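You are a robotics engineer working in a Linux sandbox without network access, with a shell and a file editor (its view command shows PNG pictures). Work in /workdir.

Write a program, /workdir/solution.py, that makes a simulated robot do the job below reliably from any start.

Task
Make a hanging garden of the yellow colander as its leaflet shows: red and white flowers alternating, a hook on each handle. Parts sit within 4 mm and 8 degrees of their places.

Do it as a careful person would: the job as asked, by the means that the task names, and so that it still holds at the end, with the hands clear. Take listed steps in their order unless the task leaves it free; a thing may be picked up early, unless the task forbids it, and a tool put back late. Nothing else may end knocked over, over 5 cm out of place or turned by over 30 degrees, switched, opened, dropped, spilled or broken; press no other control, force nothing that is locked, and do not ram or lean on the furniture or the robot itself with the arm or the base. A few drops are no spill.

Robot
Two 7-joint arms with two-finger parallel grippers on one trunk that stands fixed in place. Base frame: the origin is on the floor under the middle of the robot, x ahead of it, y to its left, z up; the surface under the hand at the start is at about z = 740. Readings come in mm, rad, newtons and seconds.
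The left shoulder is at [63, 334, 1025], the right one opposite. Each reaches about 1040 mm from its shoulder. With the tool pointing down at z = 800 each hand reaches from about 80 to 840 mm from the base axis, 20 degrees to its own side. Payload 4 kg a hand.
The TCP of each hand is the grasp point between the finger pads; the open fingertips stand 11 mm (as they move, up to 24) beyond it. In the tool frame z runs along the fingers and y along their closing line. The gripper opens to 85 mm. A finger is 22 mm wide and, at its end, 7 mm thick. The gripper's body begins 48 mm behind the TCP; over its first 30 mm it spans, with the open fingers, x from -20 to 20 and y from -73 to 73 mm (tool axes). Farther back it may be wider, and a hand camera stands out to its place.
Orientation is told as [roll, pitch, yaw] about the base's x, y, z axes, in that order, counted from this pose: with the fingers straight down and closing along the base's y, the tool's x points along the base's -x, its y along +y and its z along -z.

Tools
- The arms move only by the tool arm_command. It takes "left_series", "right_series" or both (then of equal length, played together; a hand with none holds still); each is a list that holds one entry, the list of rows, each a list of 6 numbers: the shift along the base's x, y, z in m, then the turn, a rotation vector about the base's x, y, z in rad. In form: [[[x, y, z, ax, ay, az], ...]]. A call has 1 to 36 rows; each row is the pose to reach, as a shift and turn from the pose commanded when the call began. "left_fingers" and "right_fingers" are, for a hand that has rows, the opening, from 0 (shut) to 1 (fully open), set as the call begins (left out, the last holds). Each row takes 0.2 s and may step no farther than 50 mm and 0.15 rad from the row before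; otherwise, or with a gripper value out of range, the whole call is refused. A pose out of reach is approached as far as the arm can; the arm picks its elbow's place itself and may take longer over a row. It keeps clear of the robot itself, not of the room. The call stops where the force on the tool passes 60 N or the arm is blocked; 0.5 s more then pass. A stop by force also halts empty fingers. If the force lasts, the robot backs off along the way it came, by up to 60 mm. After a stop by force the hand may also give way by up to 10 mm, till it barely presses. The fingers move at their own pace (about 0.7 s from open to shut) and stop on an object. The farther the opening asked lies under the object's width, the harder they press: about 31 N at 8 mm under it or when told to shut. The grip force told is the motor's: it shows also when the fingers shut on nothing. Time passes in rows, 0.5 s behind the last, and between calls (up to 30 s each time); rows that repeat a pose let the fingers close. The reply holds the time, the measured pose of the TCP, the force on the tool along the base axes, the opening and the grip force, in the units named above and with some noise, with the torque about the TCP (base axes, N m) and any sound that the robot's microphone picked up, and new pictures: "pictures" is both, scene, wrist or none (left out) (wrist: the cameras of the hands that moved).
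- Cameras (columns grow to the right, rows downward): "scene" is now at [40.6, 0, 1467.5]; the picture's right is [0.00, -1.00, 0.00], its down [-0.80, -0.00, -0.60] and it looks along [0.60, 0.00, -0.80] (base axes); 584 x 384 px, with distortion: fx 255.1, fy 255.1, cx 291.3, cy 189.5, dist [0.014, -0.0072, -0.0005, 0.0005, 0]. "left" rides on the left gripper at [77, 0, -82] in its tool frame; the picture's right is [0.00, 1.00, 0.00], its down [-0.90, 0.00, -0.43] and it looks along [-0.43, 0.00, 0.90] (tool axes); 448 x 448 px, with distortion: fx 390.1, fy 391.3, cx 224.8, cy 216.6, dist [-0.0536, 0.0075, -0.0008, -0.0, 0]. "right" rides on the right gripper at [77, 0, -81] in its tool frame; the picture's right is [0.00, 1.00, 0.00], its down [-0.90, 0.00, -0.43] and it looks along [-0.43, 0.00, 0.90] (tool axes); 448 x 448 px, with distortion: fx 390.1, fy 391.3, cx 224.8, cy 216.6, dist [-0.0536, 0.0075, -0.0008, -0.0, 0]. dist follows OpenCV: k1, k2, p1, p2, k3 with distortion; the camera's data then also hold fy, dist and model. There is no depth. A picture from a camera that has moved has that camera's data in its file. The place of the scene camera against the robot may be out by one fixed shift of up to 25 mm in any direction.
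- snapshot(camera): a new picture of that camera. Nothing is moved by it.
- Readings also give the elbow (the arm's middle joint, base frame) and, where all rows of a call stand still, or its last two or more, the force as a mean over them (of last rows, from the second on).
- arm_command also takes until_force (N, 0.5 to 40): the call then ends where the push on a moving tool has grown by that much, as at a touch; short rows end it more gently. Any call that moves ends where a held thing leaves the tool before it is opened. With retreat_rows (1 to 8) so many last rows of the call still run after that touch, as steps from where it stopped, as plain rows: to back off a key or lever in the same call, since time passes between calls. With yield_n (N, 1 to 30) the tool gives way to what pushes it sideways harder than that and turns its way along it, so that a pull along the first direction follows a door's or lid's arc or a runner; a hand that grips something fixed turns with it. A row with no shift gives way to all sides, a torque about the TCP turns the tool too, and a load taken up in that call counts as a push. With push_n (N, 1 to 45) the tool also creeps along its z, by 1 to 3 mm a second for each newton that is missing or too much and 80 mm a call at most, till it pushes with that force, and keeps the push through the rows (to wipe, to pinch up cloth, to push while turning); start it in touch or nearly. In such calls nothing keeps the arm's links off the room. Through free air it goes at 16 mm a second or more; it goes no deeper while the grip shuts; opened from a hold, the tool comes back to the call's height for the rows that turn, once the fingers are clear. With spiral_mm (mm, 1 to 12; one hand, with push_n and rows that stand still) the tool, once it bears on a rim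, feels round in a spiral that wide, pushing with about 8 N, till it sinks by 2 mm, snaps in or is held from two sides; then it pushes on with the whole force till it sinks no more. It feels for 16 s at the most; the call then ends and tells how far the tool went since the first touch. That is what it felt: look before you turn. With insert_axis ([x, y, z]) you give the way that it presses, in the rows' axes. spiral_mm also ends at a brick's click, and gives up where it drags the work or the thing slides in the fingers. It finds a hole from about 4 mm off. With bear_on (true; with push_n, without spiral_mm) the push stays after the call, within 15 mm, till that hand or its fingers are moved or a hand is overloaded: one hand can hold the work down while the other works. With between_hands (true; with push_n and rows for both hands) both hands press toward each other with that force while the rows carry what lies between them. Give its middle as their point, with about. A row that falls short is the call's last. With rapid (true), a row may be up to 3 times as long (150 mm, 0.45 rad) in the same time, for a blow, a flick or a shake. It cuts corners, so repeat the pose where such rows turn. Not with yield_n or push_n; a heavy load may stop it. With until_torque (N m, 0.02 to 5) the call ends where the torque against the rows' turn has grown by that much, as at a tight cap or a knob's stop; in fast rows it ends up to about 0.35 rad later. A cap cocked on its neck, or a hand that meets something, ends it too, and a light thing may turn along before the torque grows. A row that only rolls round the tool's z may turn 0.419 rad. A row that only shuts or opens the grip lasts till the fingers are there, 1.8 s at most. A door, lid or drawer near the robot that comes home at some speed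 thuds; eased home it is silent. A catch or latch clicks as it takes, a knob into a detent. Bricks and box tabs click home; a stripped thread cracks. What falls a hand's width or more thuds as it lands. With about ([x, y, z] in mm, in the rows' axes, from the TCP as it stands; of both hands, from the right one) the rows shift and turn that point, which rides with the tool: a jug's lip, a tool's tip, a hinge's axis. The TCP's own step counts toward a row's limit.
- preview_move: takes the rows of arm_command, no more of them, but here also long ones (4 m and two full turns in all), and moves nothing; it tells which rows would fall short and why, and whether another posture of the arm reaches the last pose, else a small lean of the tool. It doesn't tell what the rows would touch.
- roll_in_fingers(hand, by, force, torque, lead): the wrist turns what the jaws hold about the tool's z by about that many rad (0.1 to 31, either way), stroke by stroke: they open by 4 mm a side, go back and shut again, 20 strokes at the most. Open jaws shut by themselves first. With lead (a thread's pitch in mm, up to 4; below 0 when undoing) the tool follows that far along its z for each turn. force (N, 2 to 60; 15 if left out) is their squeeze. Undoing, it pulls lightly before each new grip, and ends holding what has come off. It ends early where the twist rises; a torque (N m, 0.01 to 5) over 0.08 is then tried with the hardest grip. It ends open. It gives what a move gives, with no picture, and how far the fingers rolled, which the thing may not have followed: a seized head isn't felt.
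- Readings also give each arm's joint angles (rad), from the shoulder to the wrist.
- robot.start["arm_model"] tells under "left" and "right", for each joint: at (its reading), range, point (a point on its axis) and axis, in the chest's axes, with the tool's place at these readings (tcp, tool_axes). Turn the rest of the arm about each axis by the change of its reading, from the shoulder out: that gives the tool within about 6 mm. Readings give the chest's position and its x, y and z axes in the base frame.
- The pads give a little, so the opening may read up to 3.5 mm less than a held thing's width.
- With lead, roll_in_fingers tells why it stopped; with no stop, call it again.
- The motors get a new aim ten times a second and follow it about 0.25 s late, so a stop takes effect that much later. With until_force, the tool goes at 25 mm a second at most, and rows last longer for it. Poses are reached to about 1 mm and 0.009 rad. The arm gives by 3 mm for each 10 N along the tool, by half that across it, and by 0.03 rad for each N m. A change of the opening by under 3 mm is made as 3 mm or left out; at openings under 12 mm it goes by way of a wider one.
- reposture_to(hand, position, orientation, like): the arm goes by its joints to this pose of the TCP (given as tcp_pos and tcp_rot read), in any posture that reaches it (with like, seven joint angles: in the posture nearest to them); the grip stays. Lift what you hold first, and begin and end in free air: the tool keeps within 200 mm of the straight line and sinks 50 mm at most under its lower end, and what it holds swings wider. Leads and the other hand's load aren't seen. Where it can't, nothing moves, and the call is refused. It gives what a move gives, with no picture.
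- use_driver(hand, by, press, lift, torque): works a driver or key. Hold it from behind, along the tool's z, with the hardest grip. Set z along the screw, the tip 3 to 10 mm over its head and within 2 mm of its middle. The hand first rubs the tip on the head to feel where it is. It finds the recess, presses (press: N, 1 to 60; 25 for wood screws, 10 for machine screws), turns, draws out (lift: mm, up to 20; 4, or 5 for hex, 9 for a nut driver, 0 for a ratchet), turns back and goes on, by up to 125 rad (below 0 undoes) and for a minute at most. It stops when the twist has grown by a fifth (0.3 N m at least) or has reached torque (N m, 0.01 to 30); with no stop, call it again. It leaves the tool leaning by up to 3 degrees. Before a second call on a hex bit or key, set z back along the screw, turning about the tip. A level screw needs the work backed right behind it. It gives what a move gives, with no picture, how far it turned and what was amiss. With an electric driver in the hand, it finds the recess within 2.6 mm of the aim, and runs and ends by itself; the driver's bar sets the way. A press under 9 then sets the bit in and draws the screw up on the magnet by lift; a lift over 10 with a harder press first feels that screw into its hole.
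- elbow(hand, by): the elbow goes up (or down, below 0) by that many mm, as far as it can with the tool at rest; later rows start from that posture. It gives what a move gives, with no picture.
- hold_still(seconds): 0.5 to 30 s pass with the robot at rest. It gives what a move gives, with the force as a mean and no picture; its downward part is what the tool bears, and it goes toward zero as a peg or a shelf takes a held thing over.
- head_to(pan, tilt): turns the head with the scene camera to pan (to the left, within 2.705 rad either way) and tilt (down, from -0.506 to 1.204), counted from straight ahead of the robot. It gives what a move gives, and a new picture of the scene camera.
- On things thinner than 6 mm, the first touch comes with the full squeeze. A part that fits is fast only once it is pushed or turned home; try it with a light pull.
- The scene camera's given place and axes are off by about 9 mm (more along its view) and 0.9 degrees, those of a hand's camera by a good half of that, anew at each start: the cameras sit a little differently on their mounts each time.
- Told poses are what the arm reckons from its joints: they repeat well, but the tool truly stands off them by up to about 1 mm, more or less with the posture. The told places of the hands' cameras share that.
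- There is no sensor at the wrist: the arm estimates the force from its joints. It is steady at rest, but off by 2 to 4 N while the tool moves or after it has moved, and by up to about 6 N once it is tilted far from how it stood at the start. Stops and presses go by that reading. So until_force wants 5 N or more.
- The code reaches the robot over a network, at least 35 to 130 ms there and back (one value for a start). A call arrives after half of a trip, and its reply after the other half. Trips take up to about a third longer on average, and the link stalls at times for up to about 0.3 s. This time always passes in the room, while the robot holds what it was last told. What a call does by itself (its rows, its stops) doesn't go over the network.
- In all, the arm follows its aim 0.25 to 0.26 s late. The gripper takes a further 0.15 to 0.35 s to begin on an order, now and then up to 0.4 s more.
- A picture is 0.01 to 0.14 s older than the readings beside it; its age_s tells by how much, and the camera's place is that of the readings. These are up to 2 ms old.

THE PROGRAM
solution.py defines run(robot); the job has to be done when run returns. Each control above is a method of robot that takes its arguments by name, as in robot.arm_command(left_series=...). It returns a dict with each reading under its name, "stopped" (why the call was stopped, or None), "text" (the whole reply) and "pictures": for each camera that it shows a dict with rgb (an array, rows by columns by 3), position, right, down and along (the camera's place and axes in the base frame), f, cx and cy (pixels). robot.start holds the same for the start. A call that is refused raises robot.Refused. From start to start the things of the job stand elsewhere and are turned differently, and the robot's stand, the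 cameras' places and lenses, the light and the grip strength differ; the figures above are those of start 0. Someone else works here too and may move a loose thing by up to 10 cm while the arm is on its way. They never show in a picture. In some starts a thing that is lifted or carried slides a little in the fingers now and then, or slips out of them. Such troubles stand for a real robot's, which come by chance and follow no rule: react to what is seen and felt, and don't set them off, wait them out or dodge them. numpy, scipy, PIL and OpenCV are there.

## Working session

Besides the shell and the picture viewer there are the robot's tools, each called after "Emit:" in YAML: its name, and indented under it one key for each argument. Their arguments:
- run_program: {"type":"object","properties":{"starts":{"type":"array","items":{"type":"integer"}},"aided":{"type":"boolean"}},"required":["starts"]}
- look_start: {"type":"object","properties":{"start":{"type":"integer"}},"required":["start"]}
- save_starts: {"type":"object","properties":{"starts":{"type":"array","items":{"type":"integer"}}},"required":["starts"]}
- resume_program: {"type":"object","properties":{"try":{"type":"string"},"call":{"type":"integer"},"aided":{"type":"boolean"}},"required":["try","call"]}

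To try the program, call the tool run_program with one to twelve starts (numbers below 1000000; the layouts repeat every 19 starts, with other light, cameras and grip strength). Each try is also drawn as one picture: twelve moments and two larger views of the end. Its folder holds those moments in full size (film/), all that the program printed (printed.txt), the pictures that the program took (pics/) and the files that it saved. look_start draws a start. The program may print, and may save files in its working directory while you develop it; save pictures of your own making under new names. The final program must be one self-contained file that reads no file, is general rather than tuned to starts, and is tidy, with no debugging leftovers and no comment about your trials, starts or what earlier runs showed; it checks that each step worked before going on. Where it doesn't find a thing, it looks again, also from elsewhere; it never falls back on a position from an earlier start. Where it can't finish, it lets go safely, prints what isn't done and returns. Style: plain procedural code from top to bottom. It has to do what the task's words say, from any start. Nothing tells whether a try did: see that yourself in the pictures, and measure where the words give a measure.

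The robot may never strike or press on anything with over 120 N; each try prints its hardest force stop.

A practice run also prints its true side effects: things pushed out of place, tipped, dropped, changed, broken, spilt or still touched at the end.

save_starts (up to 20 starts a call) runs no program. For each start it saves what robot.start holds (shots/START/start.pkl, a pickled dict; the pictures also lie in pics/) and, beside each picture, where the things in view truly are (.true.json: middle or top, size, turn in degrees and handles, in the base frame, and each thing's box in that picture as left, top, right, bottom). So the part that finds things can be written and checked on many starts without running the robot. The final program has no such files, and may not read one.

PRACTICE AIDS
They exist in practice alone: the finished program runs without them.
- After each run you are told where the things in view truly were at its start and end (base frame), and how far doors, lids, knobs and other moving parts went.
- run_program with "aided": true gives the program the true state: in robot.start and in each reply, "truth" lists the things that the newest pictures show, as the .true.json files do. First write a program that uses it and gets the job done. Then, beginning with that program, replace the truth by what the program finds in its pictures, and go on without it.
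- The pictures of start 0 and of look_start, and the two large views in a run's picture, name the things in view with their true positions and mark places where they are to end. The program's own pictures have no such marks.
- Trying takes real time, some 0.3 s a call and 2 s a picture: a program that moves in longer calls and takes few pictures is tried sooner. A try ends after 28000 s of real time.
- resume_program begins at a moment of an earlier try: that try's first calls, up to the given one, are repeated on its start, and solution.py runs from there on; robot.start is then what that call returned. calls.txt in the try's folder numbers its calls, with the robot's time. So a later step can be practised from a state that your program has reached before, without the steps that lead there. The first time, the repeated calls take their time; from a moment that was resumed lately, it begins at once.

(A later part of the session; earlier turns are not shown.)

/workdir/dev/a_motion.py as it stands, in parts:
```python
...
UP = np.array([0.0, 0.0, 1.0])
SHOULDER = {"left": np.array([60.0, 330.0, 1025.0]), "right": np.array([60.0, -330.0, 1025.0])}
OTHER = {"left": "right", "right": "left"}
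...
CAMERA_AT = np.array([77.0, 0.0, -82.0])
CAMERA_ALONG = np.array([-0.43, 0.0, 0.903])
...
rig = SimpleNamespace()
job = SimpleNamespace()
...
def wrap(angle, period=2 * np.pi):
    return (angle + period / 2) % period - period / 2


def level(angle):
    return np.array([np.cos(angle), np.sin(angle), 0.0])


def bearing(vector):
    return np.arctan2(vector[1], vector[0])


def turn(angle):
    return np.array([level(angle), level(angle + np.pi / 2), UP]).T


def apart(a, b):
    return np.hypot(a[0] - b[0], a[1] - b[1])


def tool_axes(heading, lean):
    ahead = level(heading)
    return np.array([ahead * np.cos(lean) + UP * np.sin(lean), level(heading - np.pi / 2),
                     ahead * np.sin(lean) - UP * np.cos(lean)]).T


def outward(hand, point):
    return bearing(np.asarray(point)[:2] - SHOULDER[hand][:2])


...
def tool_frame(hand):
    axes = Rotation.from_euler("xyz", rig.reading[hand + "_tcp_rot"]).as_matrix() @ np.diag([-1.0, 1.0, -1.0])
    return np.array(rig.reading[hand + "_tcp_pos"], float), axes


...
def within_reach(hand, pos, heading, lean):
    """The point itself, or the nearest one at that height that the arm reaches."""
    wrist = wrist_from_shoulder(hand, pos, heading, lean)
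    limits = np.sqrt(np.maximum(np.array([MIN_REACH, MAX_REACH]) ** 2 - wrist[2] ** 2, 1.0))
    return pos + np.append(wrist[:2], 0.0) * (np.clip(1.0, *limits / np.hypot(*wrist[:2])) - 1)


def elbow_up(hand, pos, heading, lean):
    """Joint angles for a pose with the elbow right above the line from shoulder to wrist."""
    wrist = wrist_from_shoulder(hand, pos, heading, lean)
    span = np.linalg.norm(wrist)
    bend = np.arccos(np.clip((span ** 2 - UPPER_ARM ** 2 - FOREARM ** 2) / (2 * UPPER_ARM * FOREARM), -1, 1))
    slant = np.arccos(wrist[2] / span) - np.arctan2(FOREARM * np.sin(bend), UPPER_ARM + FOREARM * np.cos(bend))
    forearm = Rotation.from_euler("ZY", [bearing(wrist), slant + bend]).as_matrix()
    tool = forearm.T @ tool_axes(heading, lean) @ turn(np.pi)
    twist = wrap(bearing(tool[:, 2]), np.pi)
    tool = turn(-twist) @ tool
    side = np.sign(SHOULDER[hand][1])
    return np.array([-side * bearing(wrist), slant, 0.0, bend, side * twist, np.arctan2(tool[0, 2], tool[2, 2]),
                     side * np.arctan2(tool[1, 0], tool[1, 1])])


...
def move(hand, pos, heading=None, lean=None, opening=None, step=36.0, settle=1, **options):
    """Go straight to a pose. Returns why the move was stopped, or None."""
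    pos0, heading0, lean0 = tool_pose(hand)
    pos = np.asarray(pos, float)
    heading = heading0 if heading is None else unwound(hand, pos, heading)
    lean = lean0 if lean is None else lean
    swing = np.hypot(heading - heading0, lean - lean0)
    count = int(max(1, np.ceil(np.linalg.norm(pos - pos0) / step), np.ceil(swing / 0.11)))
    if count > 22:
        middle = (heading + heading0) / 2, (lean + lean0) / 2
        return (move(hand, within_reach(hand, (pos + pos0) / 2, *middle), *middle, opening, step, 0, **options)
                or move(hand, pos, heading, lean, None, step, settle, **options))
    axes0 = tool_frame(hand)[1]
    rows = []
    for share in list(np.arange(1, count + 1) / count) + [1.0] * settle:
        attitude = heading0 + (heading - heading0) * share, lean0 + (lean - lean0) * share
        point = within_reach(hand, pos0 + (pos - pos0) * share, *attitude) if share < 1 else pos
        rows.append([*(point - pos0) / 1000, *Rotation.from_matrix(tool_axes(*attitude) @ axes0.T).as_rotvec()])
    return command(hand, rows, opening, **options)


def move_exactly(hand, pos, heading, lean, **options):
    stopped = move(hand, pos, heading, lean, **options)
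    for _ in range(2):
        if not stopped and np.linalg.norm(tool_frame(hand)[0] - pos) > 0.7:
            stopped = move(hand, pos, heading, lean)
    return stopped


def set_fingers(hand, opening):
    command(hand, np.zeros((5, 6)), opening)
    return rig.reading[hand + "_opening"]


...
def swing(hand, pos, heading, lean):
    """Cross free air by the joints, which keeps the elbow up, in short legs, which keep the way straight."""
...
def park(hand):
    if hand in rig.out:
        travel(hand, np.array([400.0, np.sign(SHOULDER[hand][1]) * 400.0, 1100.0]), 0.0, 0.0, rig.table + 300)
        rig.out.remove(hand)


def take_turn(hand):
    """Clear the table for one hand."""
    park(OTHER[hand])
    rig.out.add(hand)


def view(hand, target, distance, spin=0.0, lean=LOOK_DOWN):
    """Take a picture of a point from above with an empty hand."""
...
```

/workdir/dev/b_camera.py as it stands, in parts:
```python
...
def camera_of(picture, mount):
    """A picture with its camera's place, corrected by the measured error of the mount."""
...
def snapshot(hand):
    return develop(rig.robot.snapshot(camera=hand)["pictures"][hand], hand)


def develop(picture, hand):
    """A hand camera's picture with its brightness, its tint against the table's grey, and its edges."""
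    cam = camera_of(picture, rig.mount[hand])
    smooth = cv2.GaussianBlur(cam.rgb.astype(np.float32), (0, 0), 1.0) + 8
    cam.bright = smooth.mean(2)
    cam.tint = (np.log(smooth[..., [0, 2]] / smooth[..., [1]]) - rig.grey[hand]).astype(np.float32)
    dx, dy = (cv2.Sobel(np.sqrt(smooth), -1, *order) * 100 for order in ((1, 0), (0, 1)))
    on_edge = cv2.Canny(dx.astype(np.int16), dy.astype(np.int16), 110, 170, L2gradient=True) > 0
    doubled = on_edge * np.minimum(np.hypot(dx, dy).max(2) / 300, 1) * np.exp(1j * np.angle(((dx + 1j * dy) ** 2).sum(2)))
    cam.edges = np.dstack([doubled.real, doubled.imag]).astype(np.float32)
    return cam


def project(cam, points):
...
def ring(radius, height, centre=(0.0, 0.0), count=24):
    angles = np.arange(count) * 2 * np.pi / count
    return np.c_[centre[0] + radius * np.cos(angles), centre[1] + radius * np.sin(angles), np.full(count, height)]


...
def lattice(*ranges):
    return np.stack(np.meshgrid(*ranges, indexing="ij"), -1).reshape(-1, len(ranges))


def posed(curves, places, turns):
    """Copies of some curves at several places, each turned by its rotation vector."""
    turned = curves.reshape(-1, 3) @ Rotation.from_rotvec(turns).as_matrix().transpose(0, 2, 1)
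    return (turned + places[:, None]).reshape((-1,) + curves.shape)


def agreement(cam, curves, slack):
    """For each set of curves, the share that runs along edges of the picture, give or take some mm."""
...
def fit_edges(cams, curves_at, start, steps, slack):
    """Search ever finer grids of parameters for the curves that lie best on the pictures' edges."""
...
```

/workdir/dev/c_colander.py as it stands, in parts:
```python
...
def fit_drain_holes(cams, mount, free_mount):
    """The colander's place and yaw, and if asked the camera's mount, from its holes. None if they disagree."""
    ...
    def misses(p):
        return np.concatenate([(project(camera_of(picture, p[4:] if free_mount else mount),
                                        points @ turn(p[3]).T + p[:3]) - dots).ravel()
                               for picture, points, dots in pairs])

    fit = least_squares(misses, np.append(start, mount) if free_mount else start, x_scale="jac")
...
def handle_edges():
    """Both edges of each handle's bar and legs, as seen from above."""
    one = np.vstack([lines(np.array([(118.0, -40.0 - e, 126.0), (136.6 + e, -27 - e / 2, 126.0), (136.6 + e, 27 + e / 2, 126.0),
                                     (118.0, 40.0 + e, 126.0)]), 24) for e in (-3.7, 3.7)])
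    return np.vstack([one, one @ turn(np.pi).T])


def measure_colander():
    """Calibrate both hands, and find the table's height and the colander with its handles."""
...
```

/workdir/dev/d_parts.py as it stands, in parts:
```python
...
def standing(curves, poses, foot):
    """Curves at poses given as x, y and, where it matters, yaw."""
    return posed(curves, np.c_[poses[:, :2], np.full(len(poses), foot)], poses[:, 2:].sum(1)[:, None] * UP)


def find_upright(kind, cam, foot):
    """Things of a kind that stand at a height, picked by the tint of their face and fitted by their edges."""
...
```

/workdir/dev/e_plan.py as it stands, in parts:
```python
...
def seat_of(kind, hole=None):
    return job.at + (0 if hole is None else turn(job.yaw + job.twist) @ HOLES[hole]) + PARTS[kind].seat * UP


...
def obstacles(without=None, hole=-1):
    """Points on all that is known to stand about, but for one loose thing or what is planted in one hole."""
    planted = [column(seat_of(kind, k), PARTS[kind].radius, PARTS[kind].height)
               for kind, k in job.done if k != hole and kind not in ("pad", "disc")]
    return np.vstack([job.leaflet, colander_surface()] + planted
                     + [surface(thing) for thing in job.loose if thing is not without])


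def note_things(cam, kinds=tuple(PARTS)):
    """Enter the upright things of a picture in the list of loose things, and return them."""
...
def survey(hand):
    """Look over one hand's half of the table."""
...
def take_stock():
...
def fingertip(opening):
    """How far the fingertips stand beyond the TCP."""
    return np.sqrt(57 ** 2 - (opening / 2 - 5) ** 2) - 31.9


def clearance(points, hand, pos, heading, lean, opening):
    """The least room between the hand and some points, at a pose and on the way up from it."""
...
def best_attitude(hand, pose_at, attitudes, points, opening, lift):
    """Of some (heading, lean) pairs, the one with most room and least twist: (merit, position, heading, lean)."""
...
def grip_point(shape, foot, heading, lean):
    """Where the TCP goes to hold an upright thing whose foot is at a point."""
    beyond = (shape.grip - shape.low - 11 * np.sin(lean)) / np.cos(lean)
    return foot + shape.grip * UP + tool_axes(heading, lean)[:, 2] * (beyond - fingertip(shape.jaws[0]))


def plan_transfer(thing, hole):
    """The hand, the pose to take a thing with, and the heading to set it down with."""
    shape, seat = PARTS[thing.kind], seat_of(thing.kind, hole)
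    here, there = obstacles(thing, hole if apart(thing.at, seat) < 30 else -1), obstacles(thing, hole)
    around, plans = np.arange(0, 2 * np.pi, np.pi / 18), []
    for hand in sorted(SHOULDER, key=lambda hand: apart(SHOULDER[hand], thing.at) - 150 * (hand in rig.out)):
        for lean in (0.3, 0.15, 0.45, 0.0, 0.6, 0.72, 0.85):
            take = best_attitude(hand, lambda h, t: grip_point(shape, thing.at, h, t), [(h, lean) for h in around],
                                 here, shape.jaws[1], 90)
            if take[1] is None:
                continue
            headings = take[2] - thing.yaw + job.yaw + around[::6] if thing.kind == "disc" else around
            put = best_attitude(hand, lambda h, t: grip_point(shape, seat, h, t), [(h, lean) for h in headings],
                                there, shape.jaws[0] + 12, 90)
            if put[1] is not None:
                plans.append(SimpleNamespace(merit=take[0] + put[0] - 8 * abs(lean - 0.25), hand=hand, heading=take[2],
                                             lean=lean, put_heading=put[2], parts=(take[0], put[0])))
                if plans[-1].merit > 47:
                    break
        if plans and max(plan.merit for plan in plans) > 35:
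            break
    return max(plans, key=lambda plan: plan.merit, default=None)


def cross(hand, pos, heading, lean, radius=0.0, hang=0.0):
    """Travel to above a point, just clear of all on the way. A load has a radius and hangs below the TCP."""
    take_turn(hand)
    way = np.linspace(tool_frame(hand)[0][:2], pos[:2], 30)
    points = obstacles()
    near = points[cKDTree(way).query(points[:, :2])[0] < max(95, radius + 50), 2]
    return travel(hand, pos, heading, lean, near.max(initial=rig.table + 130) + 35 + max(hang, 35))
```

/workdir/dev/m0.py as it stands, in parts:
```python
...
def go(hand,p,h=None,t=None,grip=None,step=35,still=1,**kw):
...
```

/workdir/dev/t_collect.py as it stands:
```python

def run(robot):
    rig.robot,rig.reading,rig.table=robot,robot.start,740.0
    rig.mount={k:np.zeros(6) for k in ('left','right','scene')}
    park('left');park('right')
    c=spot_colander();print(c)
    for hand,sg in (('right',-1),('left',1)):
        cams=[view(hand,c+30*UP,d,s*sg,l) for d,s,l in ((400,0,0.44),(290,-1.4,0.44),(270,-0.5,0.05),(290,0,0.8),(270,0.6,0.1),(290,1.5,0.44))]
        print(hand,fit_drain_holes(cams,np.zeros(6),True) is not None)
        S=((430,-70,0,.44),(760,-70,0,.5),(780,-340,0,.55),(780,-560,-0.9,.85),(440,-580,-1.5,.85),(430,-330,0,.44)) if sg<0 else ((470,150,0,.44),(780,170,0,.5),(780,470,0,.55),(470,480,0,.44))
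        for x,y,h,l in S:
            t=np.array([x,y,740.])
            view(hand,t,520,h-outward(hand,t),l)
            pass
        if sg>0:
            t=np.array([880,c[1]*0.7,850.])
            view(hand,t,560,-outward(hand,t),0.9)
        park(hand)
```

```bash
cd /workdir; python - <<'E'
s=open('dev/c_colander.py').read()
s=s.replace('''        return np.concatenate([(project(camera_of(picture, p[4:] if free_mount else mount),
                                        points @ turn(p[3]).T + p[:3]) - dots).ravel()
                               for picture, points, dots in pairs])
''','''        return np.concatenate([(project(camera_of(picture, p[4:] if free_mount else mount),
                                        points @ turn(p[3]).T + p[:3]) - dots).ravel()
                               for picture, points, dots in pairs] + [[0 if free_mount else 2 * (p[2] - rig.table)]])
''')
open('dev/c_colander.py','w').write(s)
s=open('dev/b_camera.py').read()
s=s.replace('''    cam = camera_of(picture, rig.mount[hand])
''','''    cam = camera_of(picture, rig.mount[hand])
    cam.hand = hand
''')
s+='''

def fit_pose(cam, curves, place, axes, pivot, freedoms, slack):
    """Fit a thing's pose by steps along some freedoms, each a shift and a turn about a pivot."""
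    def poses_at(steps):
        motion = steps @ np.array(freedoms)
        turns = Rotation.from_rotvec(motion[:, 3:])
        return pivot + turns.apply(place - pivot) + motion[:, :3], (turns * Rotation.from_matrix(axes)).as_rotvec()

    steps, score = fit_edges([cam], lambda p: posed(curves, *poses_at(p)), np.zeros(len(freedoms)), 1, slack)
    places, turns = poses_at(steps[None])
    return places[0], Rotation.from_rotvec(turns[0]).as_matrix(), score


def shift(vector):
    return np.append(vector, np.zeros(3))


def spin(vector):
    return np.append(np.zeros(3), vector)
'''
s=s.replace('def spin(','def twist(')
open('dev/b_camera.py','w').write(s)
s=open('dev/a_motion.py').read()
s=s.replace("twist = wrap(bearing(tool[:, 2]), np.pi)\n    tool = turn(-twist) @ tool","roll = wrap(bearing(tool[:, 2]), np.pi)\n    tool = turn(-roll) @ tool").replace("side * twist","side * roll")
s=s.replace("swing = np.hypot(heading - heading0, lean - lean0)","angle = np.hypot(heading - heading0, lean - lean0)").replace("np.ceil(swing / 0.11)","np.ceil(angle / 0.11)")
open('dev/a_motion.py','w').write(s)
s=open('dev/e_plan.py').read()
s=s.replace('job.twist','job.skew')
a=s.index('def plan_transfer');b=s.index('def cross(')
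s=s[:a]+'''def plan_transfer(thing, seat, hole):
    """The hand and attitude to take a thing with, and the heading to set it down with."""
    shape = PARTS[thing.kind]
    here, there = obstacles(thing, hole if apart(thing.at, seat) < 30 else -1), obstacles(thing, hole)
    around, plans = np.arange(0, 2 * np.pi, np.pi / 18), []
    for hand in sorted(SHOULDER, key=lambda hand: apart(SHOULDER[hand], thing.at) - 150 * (hand in rig.out)):
        for lean in (0.3, 0.15, 0.45, 0.0, 0.6, 0.72, 0.85):
            take = best_attitude(hand, lambda h, t: grip_point(shape, thing.at, h, t), [(h, lean) for h in around],
                                 here, shape.jaws[1], 90)
            if take[1] is None:
                continue
            headings = take[2] - thing.yaw + job.yaw + around[::6] if thing.kind == "disc" else around
            put = best_attitude(hand, lambda h, t: grip_point(shape, seat, h, t), [(h, lean) for h in headings],
                                there, shape.jaws[0] + 12, 90)
            if put[1] is not None:
                plans.append(SimpleNamespace(merit=take[0] + put[0] - 8 * abs(lean - 0.25), take_merit=take[0], hand=hand,
                                             heading=take[2], lean=lean, put_heading=put[2]))
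                if plans[-1].merit > 47:
                    break
        if plans and max(plan.merit for plan in plans) > 35:
            break
    return max(plans, key=lambda plan: plan.merit, default=None)


def free_spot(near):
    """A bare place on the table that is easy to reach, not far from a point."""
    spots = lattice(np.arange(380, 700, 20), np.arange(max(job.wall + 130, -500), 480, 20), [rig.table])
    room = cKDTree(np.vstack([obstacles(), job.clutter])[:, :2]).query(spots[:, :2])[0]
    room[np.linalg.norm(spots - job.at, axis=1) < 150] = 0
    return spots[np.argmax(np.minimum(room, 120) - 0.08 * np.linalg.norm((spots - near)[:, :2], axis=1))]


'''+s[b:]
open('dev/e_plan.py','w').write(s)
E
cat > dev/f_job.py <<'E'

# ---------------------------------------------------------------- following the colander

def garden_edges():
    """What is seen of the garden from above, in the frame of the disc."""
    kinds = [kind for kind, _ in job.done]
    curves = [ring(121, 129, count=96).reshape(4, 24, 3)]
    for hole in range(6):
        filling = [kind for kind, k in job.done if k == hole]
        rims = PARTS["pot"].outline + PARTS["pot"].seat * UP if filling else ring(24.5, 130.5)[None]
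        curves.append(rims[:1 if len(filling) > 1 else 2] + HOLES[hole])
    top = [kind for kind in ("disc", "cup", "stopper") if kind in kinds][-1]
    curves.append(PARTS[top].outline[top == "disc":][:2] + PARTS[top].seat * UP)
    return np.vstack(curves)


def follow_colander(cam):
    """Update the colander's pose from a picture. Returns how far it was off, or None if it is not seen."""
    if ("disc", None) in job.done:
        curves, yaw = garden_edges(), job.yaw + job.skew
        shifts = lattice(np.arange(-112, 113, 4), np.arange(-112, 113, 4), [0])
        scores = agreement(cam, standing(curves[:, ::2], shifts + (*job.at[:2], yaw), rig.table), 2.5)
        start = shifts[np.argmax(scores * (1 + 0.3 * (np.abs(shifts).max(1) < 6)))] + (*job.at[:2], yaw)
        pose, score = fit_edges([cam], lambda p: standing(curves, p, rig.table), start, [1.5, 1.5, 0.02], 1.5)
        place, yaw = pose, pose[2] - job.skew
        log('  garden', pose[:2] - job.at[:2], np.degrees(yaw - job.yaw), score)  #DEV
        if score < 0.12:
            return None
    else:
        fit = fit_drain_holes([cam], rig.mount[cam.hand], False)
        log('  drain', fit and (fit[0] - job.at, np.degrees(wrap(fit[1] - job.yaw, np.pi / 3))))  #DEV
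        if fit is None:
            return None
        place, yaw = fit[0], job.yaw + wrap(fit[1] - job.yaw, np.pi / 3)
    off = apart(place, job.at)
    job.at, job.yaw = np.array([*place[:2], rig.table]), yaw
    return off


def refind_colander(hand):
    """Look for the colander from higher up, with an empty hand."""
    for spin in (0.0, 0.8, -0.8):
        if follow_colander(view(hand, job.at + 100 * UP, 400, spin)) is not None:
            return
    raise RuntimeError("the colander was lost from sight")


# ---------------------------------------------------------------- taking a part and setting it down

def nearest(things, point, limit):
    return min((thing for thing in things if apart(thing.at, point) < limit),
               key=lambda thing: apart(thing.at, point), default=None)


def pick(thing, plan):
    """Grip a standing thing and lift it. Returns its pose in the tool's frame, or None."""
    shape, hand, attitude = PARTS[thing.kind], plan.hand, (plan.heading, plan.lean)
    width, opened, shut = shape.jaws
    take_turn(hand)
    set_fingers(hand, opened)
    high = grip_point(shape, thing.at, *attitude) + (190 if thing.kind == "disc" else 135 - shape.low) * UP
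    if cross(hand, high, *attitude) or move(hand, within_reach(hand, high, *attitude), *attitude):
        raise RuntimeError("the %s arm was stopped on its way" % hand)
    if thing.at[2] < rig.table + 5:
        job.loose = [other for other in job.loose if other is not thing]
        seen = nearest([other for other in note_things(snapshot(hand)) if other.kind == thing.kind], thing.at, 10)
        log('  seen', seen and (seen.at - thing.at, seen.score))  #DEV
        if seen is None:
            note_things(view(hand, thing.at, 450))
            return None
        thing = seen
        if clearance(obstacles(thing), hand, grip_point(shape, thing.at, *attitude), *attitude, opened) < 4 < plan.take_merit - 8:
            return None
    if move(hand, grip_point(shape, thing.at, *attitude) + (shape.height - shape.low + 14) * UP, *attitude, until_force=10):
        return None
    freedoms = [shift((1.2, 0, 0)), shift((0, 1.2, 0))] + [twist(0.03 * UP)] * (shape.period > 0)
    place, axes, score = fit_pose(snapshot(hand), shape.outline, thing.at, turn(thing.yaw), thing.at, freedoms, 1.0)
    log('  close', place - thing.at, score, true(thing.kind, place))  #DEV
    if score < 0.6 * shape.least:
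        return None
    goal = grip_point(shape, place, *attitude)
    move(hand, goal + (shape.height - shape.low + 6) * UP, *attitude)
    move(hand, goal, *attitude, step=10, until_force=8)
    if tool_frame(hand)[0][2] > goal[2] + 3:
        log('  stopped early', tool_frame(hand)[0] - goal, rig.reading["stopped"])  #DEV
        return None
    held = set_fingers(hand, shut)
    log('  grip', held, rig.reading[hand + "_gripper_force"], tool_frame(hand)[0] - goal)  #DEV
    if not max(width - 7, shut - 1) < held < width + 6:
        set_fingers(hand, opened)
        return None
    job.loose = [other for other in job.loose if other is not thing]
    pos, tool = tool_frame(hand)
    load = SimpleNamespace(kind=thing.kind, hand=hand, foot=(place - pos) @ tool * (1, 0, 1), axes=tool.T @ axes, width=held)
    look_at_load(SimpleNamespace(**vars(load)), snapshot(hand))  #DEV
    stopped = move(hand, pos + 50 * UP, step=15, settle=0)
    if stopped:
        log('  lift stopped', stopped, true(thing.kind, place, True))  #DEV
        return None
    return load


def look_at_load(load, cam):
    """Measure how the thing sits in the fingers. False if it is not there."""
    shape, (pos, tool) = PARTS[load.kind], tool_frame(load.hand)
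    foot, axes = pos + tool @ load.foot, tool @ load.axes
    freedoms = [shift(2 * tool[:, 0]), shift(0.6 * tool[:, 1]), shift(2 * tool[:, 2]), twist(0.05 * tool[:, 1])]
    place, axes, score = fit_pose(cam, shape.outline, foot, axes, foot + axes[:, 2] * shape.height,
                                  freedoms + [twist(0.03 * axes[:, 2])] * (shape.period > 0), 1.2)
    log('  load', (place - foot) @ tool, np.degrees(Rotation.from_matrix(tool.T @ axes @ load.axes.T).as_rotvec()), score, rig.reading[load.hand + "_opening"], true(load.kind, foot))  #DEV
    return True


def set_down(load, heading, seat_at):
    """Carry the load to its seat, lower it till it bears and let go. False if it was lost on the way."""
    shape, hand = PARTS[load.kind], load.hand
    for attempt in range(6):
        lean = np.arctan2(load.axes[0, 2], -load.axes[2, 2])
        if load.kind == "disc":
            heading += wrap(job.yaw - bearing(tool_axes(heading, lean) @ load.axes[:, 0]), np.pi / 3)
        offset = tool_axes(heading, lean) @ load.foot
        goal = seat_at() - offset
        if attempt == 0:
            stopped = cross(hand, goal, heading, lean, shape.radius, -offset[2])
        else:
            stopped = move(hand, within_reach(hand, np.append(goal[:2], tool_frame(hand)[0][2]), heading, lean), heading, lean)
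        if stopped:
            log('  carry stopped', stopped, true(load.kind, tool_frame(hand)[0], True))  #DEV
            return False
        cam = snapshot(hand)
        if not look_at_load(load, cam):
            return False
        if follow_colander(cam) is None and apart(seat_at(), job.at) < 100:
            refind_colander(OTHER[hand])
        if apart(seat_at() - offset, goal) < 6:
            break
    goal = seat_at() - offset
    entry = {"pad": 30, "cup": 62, "pot": 41, "red": 50, "white": 50}.get(load.kind, 10) + 10
    move_exactly(hand, goal + entry * UP, heading, lean, step=20)
    look_at_load(load, snapshot(hand))  #DEV
    move(hand, goal - 1.5 * UP, heading, lean, step=8, until_force=8)
    log('  down', tool_frame(hand)[0] - goal, rig.reading["stopped"], rig.reading[hand + "_contact_force"])  #DEV
    set_fingers(hand, shape.jaws[0] + 12 + 10 * (shape.radius == 25 and shape.height > 90))
    move(hand, within_reach(hand, goal + 80 * UP, heading, lean), step=20)
    return True


def seated(kind, hole, cam):
    """The thing at a seat as a picture shows it, and whether it sits well."""
    shape = PARTS[kind]
    follow_colander(cam)
    seat = seat_of(kind, hole)
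    rough = nearest(find_upright(kind, cam, seat[2]), seat, 25) if shape.period and kind != "disc" else None
    freedoms = [shift((1.5, 0, 0)), shift((0, 1.5, 0)), shift(2 * UP)] + [twist(0.03 * UP)] * (shape.period > 0)
    place, axes, score = fit_pose(cam, shape.outline, rough.at if rough else seat, turn(rough.yaw if rough else job.yaw), seat, freedoms, 1.2)
    log('  seated', place - seat, np.degrees(wrap(bearing(axes[:, 0]) - job.yaw, np.pi / 3)), score, true(kind, seat))  #DEV
    if kind == "disc":
        job.skew = wrap(bearing(axes[:, 0]) - job.yaw, np.pi / 3)
    return True


def clear_the_way(thing, seat, hole):
    """Set aside the loose part that most hinders taking a thing. False if that does not help."""
    def gain(other):
        loose, job.loose = job.loose, [one for one in job.loose if one is not other]
        plan = plan_transfer(thing, seat, hole)
        job.loose = loose
        return plan.take_merit if plan else -np.inf

    near = [other for other in job.loose if 0 < apart(other.at, thing.at) < 190 and PARTS[other.kind].radius < 50]
    blocker = max(near, key=gain, default=None)
    if blocker is None or gain(blocker) < 14:
        return False
    spot = free_spot(blocker.at)
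    plan = plan_transfer(blocker, spot, -1)
    log('aside', blocker.kind, spot, plan)  #DEV
    load = plan and pick(blocker, plan)
    if load and set_down(load, plan.put_heading, lambda: spot):
        note_things(view(plan.hand, spot, 350))
    return plan is not None


def put_in(kind, hole=None):
    """Bring one part of a kind to its seat."""
    for _ in range(8):
        if not any(thing.kind == kind for thing in job.loose):
            for hand in sorted(SHOULDER, key=lambda hand: hand not in rig.out):
                if not any(thing.kind == kind for thing in job.loose):
                    survey(hand)
        seat = seat_of(kind, hole)
        plans = [(plan_transfer(thing, seat, hole), thing) for thing in job.loose if thing.kind == kind]
        plans = [(plan, thing) for plan, thing in plans if plan]
        if not plans:
            break
        plan, thing = max(plans, key=lambda pair: pair[0].merit + 10 * (pair[0].hand in rig.out))
        log(kind, hole, thing.at[:2], plan.hand, np.degrees([plan.heading, plan.put_heading]).round(), plan.lean, plan.take_merit, plan.merit, rig.reading["time_s"])  #DEV
        if plan.take_merit < 10 and clear_the_way(thing, seat, hole):
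            continue
        load = pick(thing, plan)
        if load and set_down(load, plan.put_heading, lambda: seat_of(kind, hole)):
            if seated(kind, hole, snapshot(plan.hand)):
                job.done.append((kind, hole))
                return
    raise RuntimeError("the %s could not be put in" % kind)
E
cat > dev/g_hooks.py <<'E'

# ---------------------------------------------------------------- the hooks

def hook_edges():
    """Both edges of a hook's wire, top half first: from the top loop's centre, with x toward its tip."""
    angles = np.linspace(-0.1, np.pi + 0.73, 21)
    halves = []
    for radius in (12.0, 8.0):
        arc = radius * np.c_[np.cos(angles), 0 * angles, np.sin(angles)]
        halves.append(np.vstack([arc, arc[-1] + np.outer(np.arange(1, 6) / 5, (7.45, 0, -8.33))]))
    return np.array(halves + [-half - 30 * UP for half in halves])


def read_block(hand):
    """Look at the block from the side. Returns it and its hooks, each with its loop's centre and its tip's yaw."""
    block = next(thing for thing in job.loose if thing.kind == "block")
    side = wrap(block.yaw + np.pi / 2 - outward(hand, block.at), np.pi)
    cam = view(hand, block.at + 35 * UP, 270, side, 1.0)
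    block = nearest(note_things(cam, ["block"]), block.at, 30)
    hooks = []
    for along in (32.5, -32.5):
        loop = block.at + along * level(block.yaw) + 45 * UP
        fits = [fit_pose(cam, hook_edges()[:2], loop, turn(yaw), loop - 35 * UP,
                         [shift(0.5 * level(yaw)), twist(0.025 * level(yaw))], 0.6) + (yaw,)
                for yaw in (block.yaw, block.yaw + np.pi)]
        log('  slot', [(f[0] - loop, f[2]) for f in fits], block.score, true('hook', loop))  #DEV
        score, yaw = max((fit[2], fit[3]) for fit in fits)
        if score > 0.2:
            hooks.append(SimpleNamespace(at=loop, yaw=yaw))
    return block, hooks


def hook_grip(loop, heading, lean):
    """Where the TCP goes to pinch the top of a hook's loop."""
    return loop - tool_axes(heading, lean)[:, 2] * (3.5 + fingertip(4))


def handle_at(side):
    return job.at + 136.6 * level(job.yaw + side * np.pi) + 126 * UP


def plan_hook(block, hook, side):
    """The hand and attitude to take a hook with. The hand's camera is on the side of the tip, or opposite."""
    plans, points = [], obstacles(block)
    beside_bar = points[np.linalg.norm((points - handle_at(side))[:, :2], axis=1) > 14]
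    for hand, flip, lean in [(hand, flip, lean) for hand in SHOULDER for flip in (0, np.pi) for lean in (-0.25, 0, 0.15, 0.3, 0.45, 0.6)]:
        take = best_attitude(hand, lambda h, t: hook_grip(hook.at, h, t), [(hook.yaw + flip, lean)], points, 25, 35)
        put = best_attitude(hand, lambda h, t: hook_grip(handle_at(side) + 3 * UP, h, t),
                            [(job.yaw + side * np.pi + np.pi + flip, lean)], beside_bar, 16, 50)
        if take[1] is not None and put[1] is not None:
            plans.append(SimpleNamespace(merit=take[0] + put[0] - 8 * abs(lean - 0.1), hand=hand, flip=flip, lean=lean, parts=(take[0], put[0])))
    return max(plans, key=lambda plan: plan.merit, default=None)


def show_hook(hand, flip, lean):
    """Hold the hook up before the other hand's camera."""
    side = np.sign(SHOULDER[hand][1])
    loop = np.array([500.0, side * 120, rig.table + 290])
    pos = hook_grip(loop, 0.0, lean)
    if cross(hand, pos, 0.0, lean, 15, 70):
        return None
    other, attitude = OTHER[hand], (side * np.pi / 2, 1.3)
    rig.out.add(other)
    swing(other, loop - 20 * UP - tool_axes(*attitude) @ (CAMERA_AT + CAMERA_ALONG * 200), *attitude)
    cam = snapshot(other)
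    tool = tool_frame(hand)[1]
    loop = tool_frame(hand)[0] + tool[:, 2] * (3.5 + fingertip(4))
    place, axes, score = fit_pose(cam, hook_edges()[1:], loop, turn(flip), loop + 8 * UP,
                                  [shift((1.5, 0, 0)), shift(1.5 * UP), twist((0, 0.06, 0))], 1.0)
    log('  shown', place - loop, np.degrees(Rotation.from_matrix(axes @ turn(-flip)).as_rotvec()), score, true('hook', loop))  #DEV
    park(other)


def hang_hook(side):
    block, hooks = read_block("right")
    plans = [(plan_hook(block, hook, side), hook) for hook in hooks]
    plan, hook = max([pair for pair in plans if pair[0]], key=lambda pair: pair[0].merit)
    log('hook', side, plan)  #DEV
    hand, heading, lean = plan.hand, hook.yaw + plan.flip, plan.lean
    goal = hook_grip(hook.at, heading, lean)
    take_turn(hand)
    set_fingers(hand, 25)
    cross(hand, goal, heading, lean)
    move_exactly(hand, goal + 35 * UP, heading, lean)
    place, axes, score = fit_pose(snapshot(hand), PARTS["block"].outline, block.at, turn(block.yaw), hook.at,
                                  [shift((1, 0, 0)), shift((0, 1, 0)), twist(0.01 * UP)], 1.0)
    log('  block', place - block.at, np.degrees(wrap(bearing(axes[:, 0]) - block.yaw)), score)  #DEV
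    goal = goal + place + axes @ turn(-block.yaw) @ (hook.at - block.at) - hook.at
    move_exactly(hand, goal + 15 * UP, heading, lean)
    move(hand, goal, heading, lean, step=5, until_force=8)
    log('  grip', set_fingers(hand, 0), tool_frame(hand)[0] - goal)  #DEV
    snapshot(hand)  #DEV
    log('  lift', move(hand, goal + 35 * UP, step=8))  #DEV
    show_hook(hand, plan.flip, lean)
    out = level(job.yaw + side * np.pi)
    heading = job.yaw + side * np.pi + np.pi + plan.flip
    log('  carry', cross(hand, hook_grip(handle_at(side) + 22 * out, heading, lean), heading, lean, 15, 70))  #DEV
    cam = snapshot(hand)
    follow_colander(cam)
    before = handle_at(side)
    place, axes, score = fit_pose(cam, np.vstack([handle_edges()[6 * side:][:6], ring(121, 129, count=96).reshape(4, 24, 3)]), job.at, turn(job.yaw), before,
                                  [shift((1, 0, 0)), shift((0, 1, 0)), twist(0.01 * UP)], 1.0)
    bar = place + axes @ turn(-job.yaw) @ (before - job.at)
    log('  handle', bar - before, score)  #DEV
    move_exactly(hand, hook_grip(bar + 22 * out + 50 * UP, heading, lean), heading, lean)
    snapshot(hand)  #DEV
    move_exactly(hand, hook_grip(bar + 22 * out + 28 * UP, heading, lean), heading, lean, step=10)
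    for outside, above in ((13.2, 17.8), (3.9, 7.3), (0, 2.5)):
        stopped = move(hand, hook_grip(bar + outside * out + above * UP, heading, lean), heading, lean, step=4, until_force=6)
        log('  in', stopped, rig.reading[hand + "_contact_force"])  #DEV
    set_fingers(hand, 16)
    move(hand, within_reach(hand, tool_frame(hand)[0] + 50 * UP, heading, lean), step=12)
    set_fingers(hand, 85)
    snapshot(hand)  #DEV
    for spin in (1, -1):  #DEV
        spin = wrap(bearing(out) + spin * 2.0 - outward(hand, bar))  #DEV
        if abs(spin) < 2.2:  #DEV
            view(hand, bar, 260, spin, 0.9)  #DEV
            log('  hung', true('hook', bar - 49.25 * UP + 3 * UP), true('colander', job.at))  #DEV
            break  #DEV
E
cat > dev/z_run.py <<'E'

# ---------------------------------------------------------------- the job

def run(robot):
    rig.robot, rig.reading, rig.out = robot, robot.start, {"left", "right"}
    rig.table = 740.0
    rig.mount = {hand: np.zeros(6) for hand in SHOULDER}
    rig.grey = {hand: np.zeros(2) for hand in SHOULDER}
    job.loose, job.done, job.skew = [], [], 0.0
    try:
        measure_colander()
        take_stock()
        for kind in ("pad", "disc", "cup"):
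            put_in(kind)
        holes = sorted(range(6), key=lambda hole: -apart(seat_of("pot", hole), SHOULDER["right"]))
        for hole in holes:
            put_in("pot", hole)
        for hole in holes:
            put_in(("red", "white")[hole % 2], hole)
        put_in("stopper")
        for side in (0, 1):
            hang_hook(side)
    except RuntimeError as trouble:
        print("Not done:", trouble)
    park("left")
    park("right")
E
cat > dev/rec.py <<'E'


# ---- development recorder
import pickle as _pk, traceback as _tb, copy as _cp
_LOG=[]
def _fmt(v):
    if isinstance(v,(float,np.floating)): return '%.2f'%v
    if isinstance(v,np.ndarray): return '['+' '.join('%.1f'%x for x in v.ravel())+']'
    if isinstance(v,(list,tuple)): return '('+', '.join(_fmt(x) for x in v)+')'
    if isinstance(v,SimpleNamespace): return _fmt([(k,x) for k,x in vars(v).items()])
    return str(v)
def log(*a): _LOG.append('%d '%(len(REC.log)-1)+' '.join(_fmt(x) for x in a))
_NAMES={'pad':'drain pad','disc':'cork','cup':'watering cup','pot':'little clay pot','stopper':'stopper','red':'red fl','white':'white fl','hook':'steel hook','colander':'colander'}
def true(kind,foot,fresh=False):
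    T=[r['truth'] for n,k,r in REC.log if r.get('truth')]
    if not T: return ''
    T=[t for t in T[-1] if _NAMES[kind] in t['name']]
    if not T: return 'T none'
    t=min(T,key=lambda t:np.linalg.norm(np.array(t['centre'])-foot-[0,0,t['size'][2]/2]))
    return 'T%s yaw %.0f tilt %d'%(_fmt(np.array([*t['centre'][:2],t['foot_top_z'][0]])-foot),t['yaw'],t['tilt'])
class _Rec:
    def __init__(s,robot):
        s._r=robot; s.start=robot.start; s.Refused=robot.Refused; s.log=[('start',{},robot.start)]; s.states={}
    def __getattr__(s,n):
        f=getattr(s._r,n)
        def g(**k):
            r=f(**k); s.log.append((n,k,r))
            if r.get('stopped') and not k.get('until_force'): log('STOP',n,r['stopped'])
            if n=='snapshot': s.states[len(s.log)-1]=_cp.deepcopy(({a:b for a,b in vars(job).items() if a not in('leaflet','clutter')},{a:b for a,b in vars(rig).items() if a not in ('robot','reading')}))
            return r
        return g
_run=run
def run(robot):
    global REC
    REC=_Rec(robot)
    try: _run(REC)
    except Exception: print(_tb.format_exc()[-700:])
    finally:
        _pk.dump(REC.log,open('log.pkl','wb')); open('log.txt','w').write('\n'.join(_LOG)+'\n')
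        _pk.dump((REC.states,vars(job)),open('states.pkl','wb'))
E
mkdir -p old; mv dev/m0.py dev/r1.py dev/x0.py dev/x1.py dev/t_collect.py old/
cat > build.sh <<'E'
#!/bin/bash
cd /workdir/dev
if [ "$1" = final ]; then cat [a-n]_*.py z_run.py | grep -v '#DEV' > ../solution.py; else cat [a-n]_*.py z_run.py rec.py > ../solution.py; fi
cd ..; python -m py_compile solution.py; wc -l solution.py
E
chmod +x build.sh; ./build.sh; python -m pyflakes solution.py 2>&1 | head; df -h /workdir | tail -1; du -sh runs
```

```text
1115 solution.py
python3.13: No module named pyflakes
/dev/vda        252G  2.6G   79G   4% /
838M	runs
```

Emit:
run_program:
  starts: [0,2]
  aided: true

```text
start 0: the program ran to its end; ended at 966 s after 557 calls; force stops 0; side effects: none; picture: runs/014_start0/film.png
truly, at the start (base frame, mm): yellow colander middle [560.0, 19.0, 805.0], turned -88.0 degrees; blue cup stopper middle [830.0, 306.0, 756.0], turned 171.0 degrees; cork pot disc middle [450.0, 331.0, 751.0], turned 163.0 degrees; clay watering cup middle [900.0, 300.0, 780.0], turned 84.0 degrees; round drain pad middle [749.0, 377.0, 750.0], turned -85.0 degrees; white flower plug middle [687.0, -425.0, 788.0], turned -122.0 degrees; red flower plug middle [356.0, -322.0, 788.0], turned -10.0 degrees; little clay pot middle [471.0, -536.0, 767.0], turned -153.0 degrees; white flower plug middle [493.0, -325.0, 788.0], turned -171.0 degrees; little clay pot middle [586.0, -457.0, 767.0], turned 167.0 degrees; red flower plug middle [524.0, -229.0, 788.0], turned -61.0 degrees; little clay pot middle [601.0, -273.0, 767.0], turned -90.0 degrees; large steel hook middle [748.0, -278.0, 770.0], turned -72.0 degrees; little clay pot middle [628.0, -188.0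, 767.0], turned 120.0 degrees; red flower plug middle [747.0, -12.0, 788.0], turned 85.0 degrees; little clay pot middle [574.0, -369.0, 767.0], turned 85.0 degrees
truly, at the end (base frame, mm): yellow colander middle [559.0, 18.0, 805.0], turned -87.0 degrees; blue cup stopper middle [562.0, -27.0, 893.0], turned -159.0 degrees; cork pot disc middle [559.0, 17.0, 875.0], turned 154.0 degrees; clay watering cup middle [560.0, 15.0, 864.0], turned 52.0 degrees; white flower plug middle [603.0, -47.0, 882.0], turned -21.0 degrees; red flower plug middle [516.0, 78.0, 882.0], turned -99.0 degrees; little clay pot middle [593.0, 85.0, 857.0], turned -62.0 degrees; white flower plug middle [594.0, 85.0, 882.0], turned -140.0 degrees; little clay pot middle [517.0, 79.0, 857.0], turned -21.0 degrees; red flower plug middle [637.0, 20.0, 882.0], turned -103.0 degrees; little clay pot middle [525.0, -53.0, 857.0], turned -11.0 degrees; large steel hook middle [570.0, -119.0, 845.0], turned -87.0 degrees; little clay pot middle [484.0, 12.0, 857.0], turned 118.0 degrees; red flower plug middle [525.0, -53.0, 882.0], turned 56.0 degrees; little clay pot middle [603.0, -47.0, 857.0], turned -165.0 degrees; little clay pot middle [636.0, 21.0, 857.0], turned 63.0 degrees

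start 2: the program ran to its end; ended at 920 s after 539 calls; force stops 0; side effects: none; picture: runs/014_start2/film.png
truly, at the start (base frame, mm): yellow colander middle [566.0, 83.0, 805.0], turned 4.0 degrees; blue cup stopper middle [671.0, 316.0, 756.0], turned -89.0 degrees; cork pot disc middle [499.0, 370.0, 751.0], turned 2.0 degrees; clay watering cup middle [888.0, 319.0, 780.0], turned -108.0 degrees; white flower plug middle [654.0, -339.0, 788.0], turned 137.0 degrees; red flower plug middle [548.0, -366.0, 788.0], turned -162.0 degrees; little clay pot middle [600.0, -166.0, 767.0], turned -17.0 degrees; white flower plug middle [353.0, -61.0, 788.0], turned -79.0 degrees; little clay pot middle [345.0, -216.0, 767.0], turned -48.0 degrees; red flower plug middle [820.0, -426.0, 788.0], turned -103.0 degrees; little clay pot middle [451.0, -268.0, 767.0], turned -153.0 degrees; large steel hook middle [731.0, -251.0, 770.0], turned -81.0 degrees; little clay pot middle [699.0, -151.0, 767.0], turned -114.0 degrees; red flower plug middle [594.0, -257.0, 788.0], turned 113.0 degrees; little clay pot middle [847.0, -266.0, 767.0], turned 129.0 degrees; little clay pot middle [395.0, -366.0, 767.0], turned -48.0 degrees
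truly, at the end (base frame, mm): yellow colander middle [566.0, 83.0, 805.0], turned 4.0 degrees; blue cup stopper middle [568.0, 82.0, 911.0], turned -119.0 degrees; cork pot disc middle [567.0, 83.0, 875.0], turned -56.0 degrees; clay watering cup middle [567.0, 82.0, 864.0], turned -88.0 degrees; white flower plug middle [562.0, 159.0, 882.0], turned 166.0 degrees; red flower plug middle [573.0, 6.0, 882.0], turned -124.0 degrees; little clay pot middle [572.0, 5.0, 857.0], turned 13.0 degrees; white flower plug middle [504.0, 39.0, 882.0], turned -61.0 degrees; little clay pot middle [503.0, 38.0, 857.0], turned -118.0 degrees; red flower plug middle [498.0, 115.0, 882.0], turned -94.0 degrees; little clay pot middle [561.0, 159.0, 857.0], turned -53.0 degrees; little clay pot middle [630.0, 125.0, 857.0], turned -43.0 degrees; red flower plug middle [629.0, 125.0, 882.0], turned 135.0 degrees; little clay pot middle [636.0, 48.0, 857.0], turned 89.0 degrees; little clay pot middle [498.0, 115.0, 857.0], turned -47.0 degrees; white flower plug middle [635.0, 49.0, 882.0], turned 101.0 degrees
```

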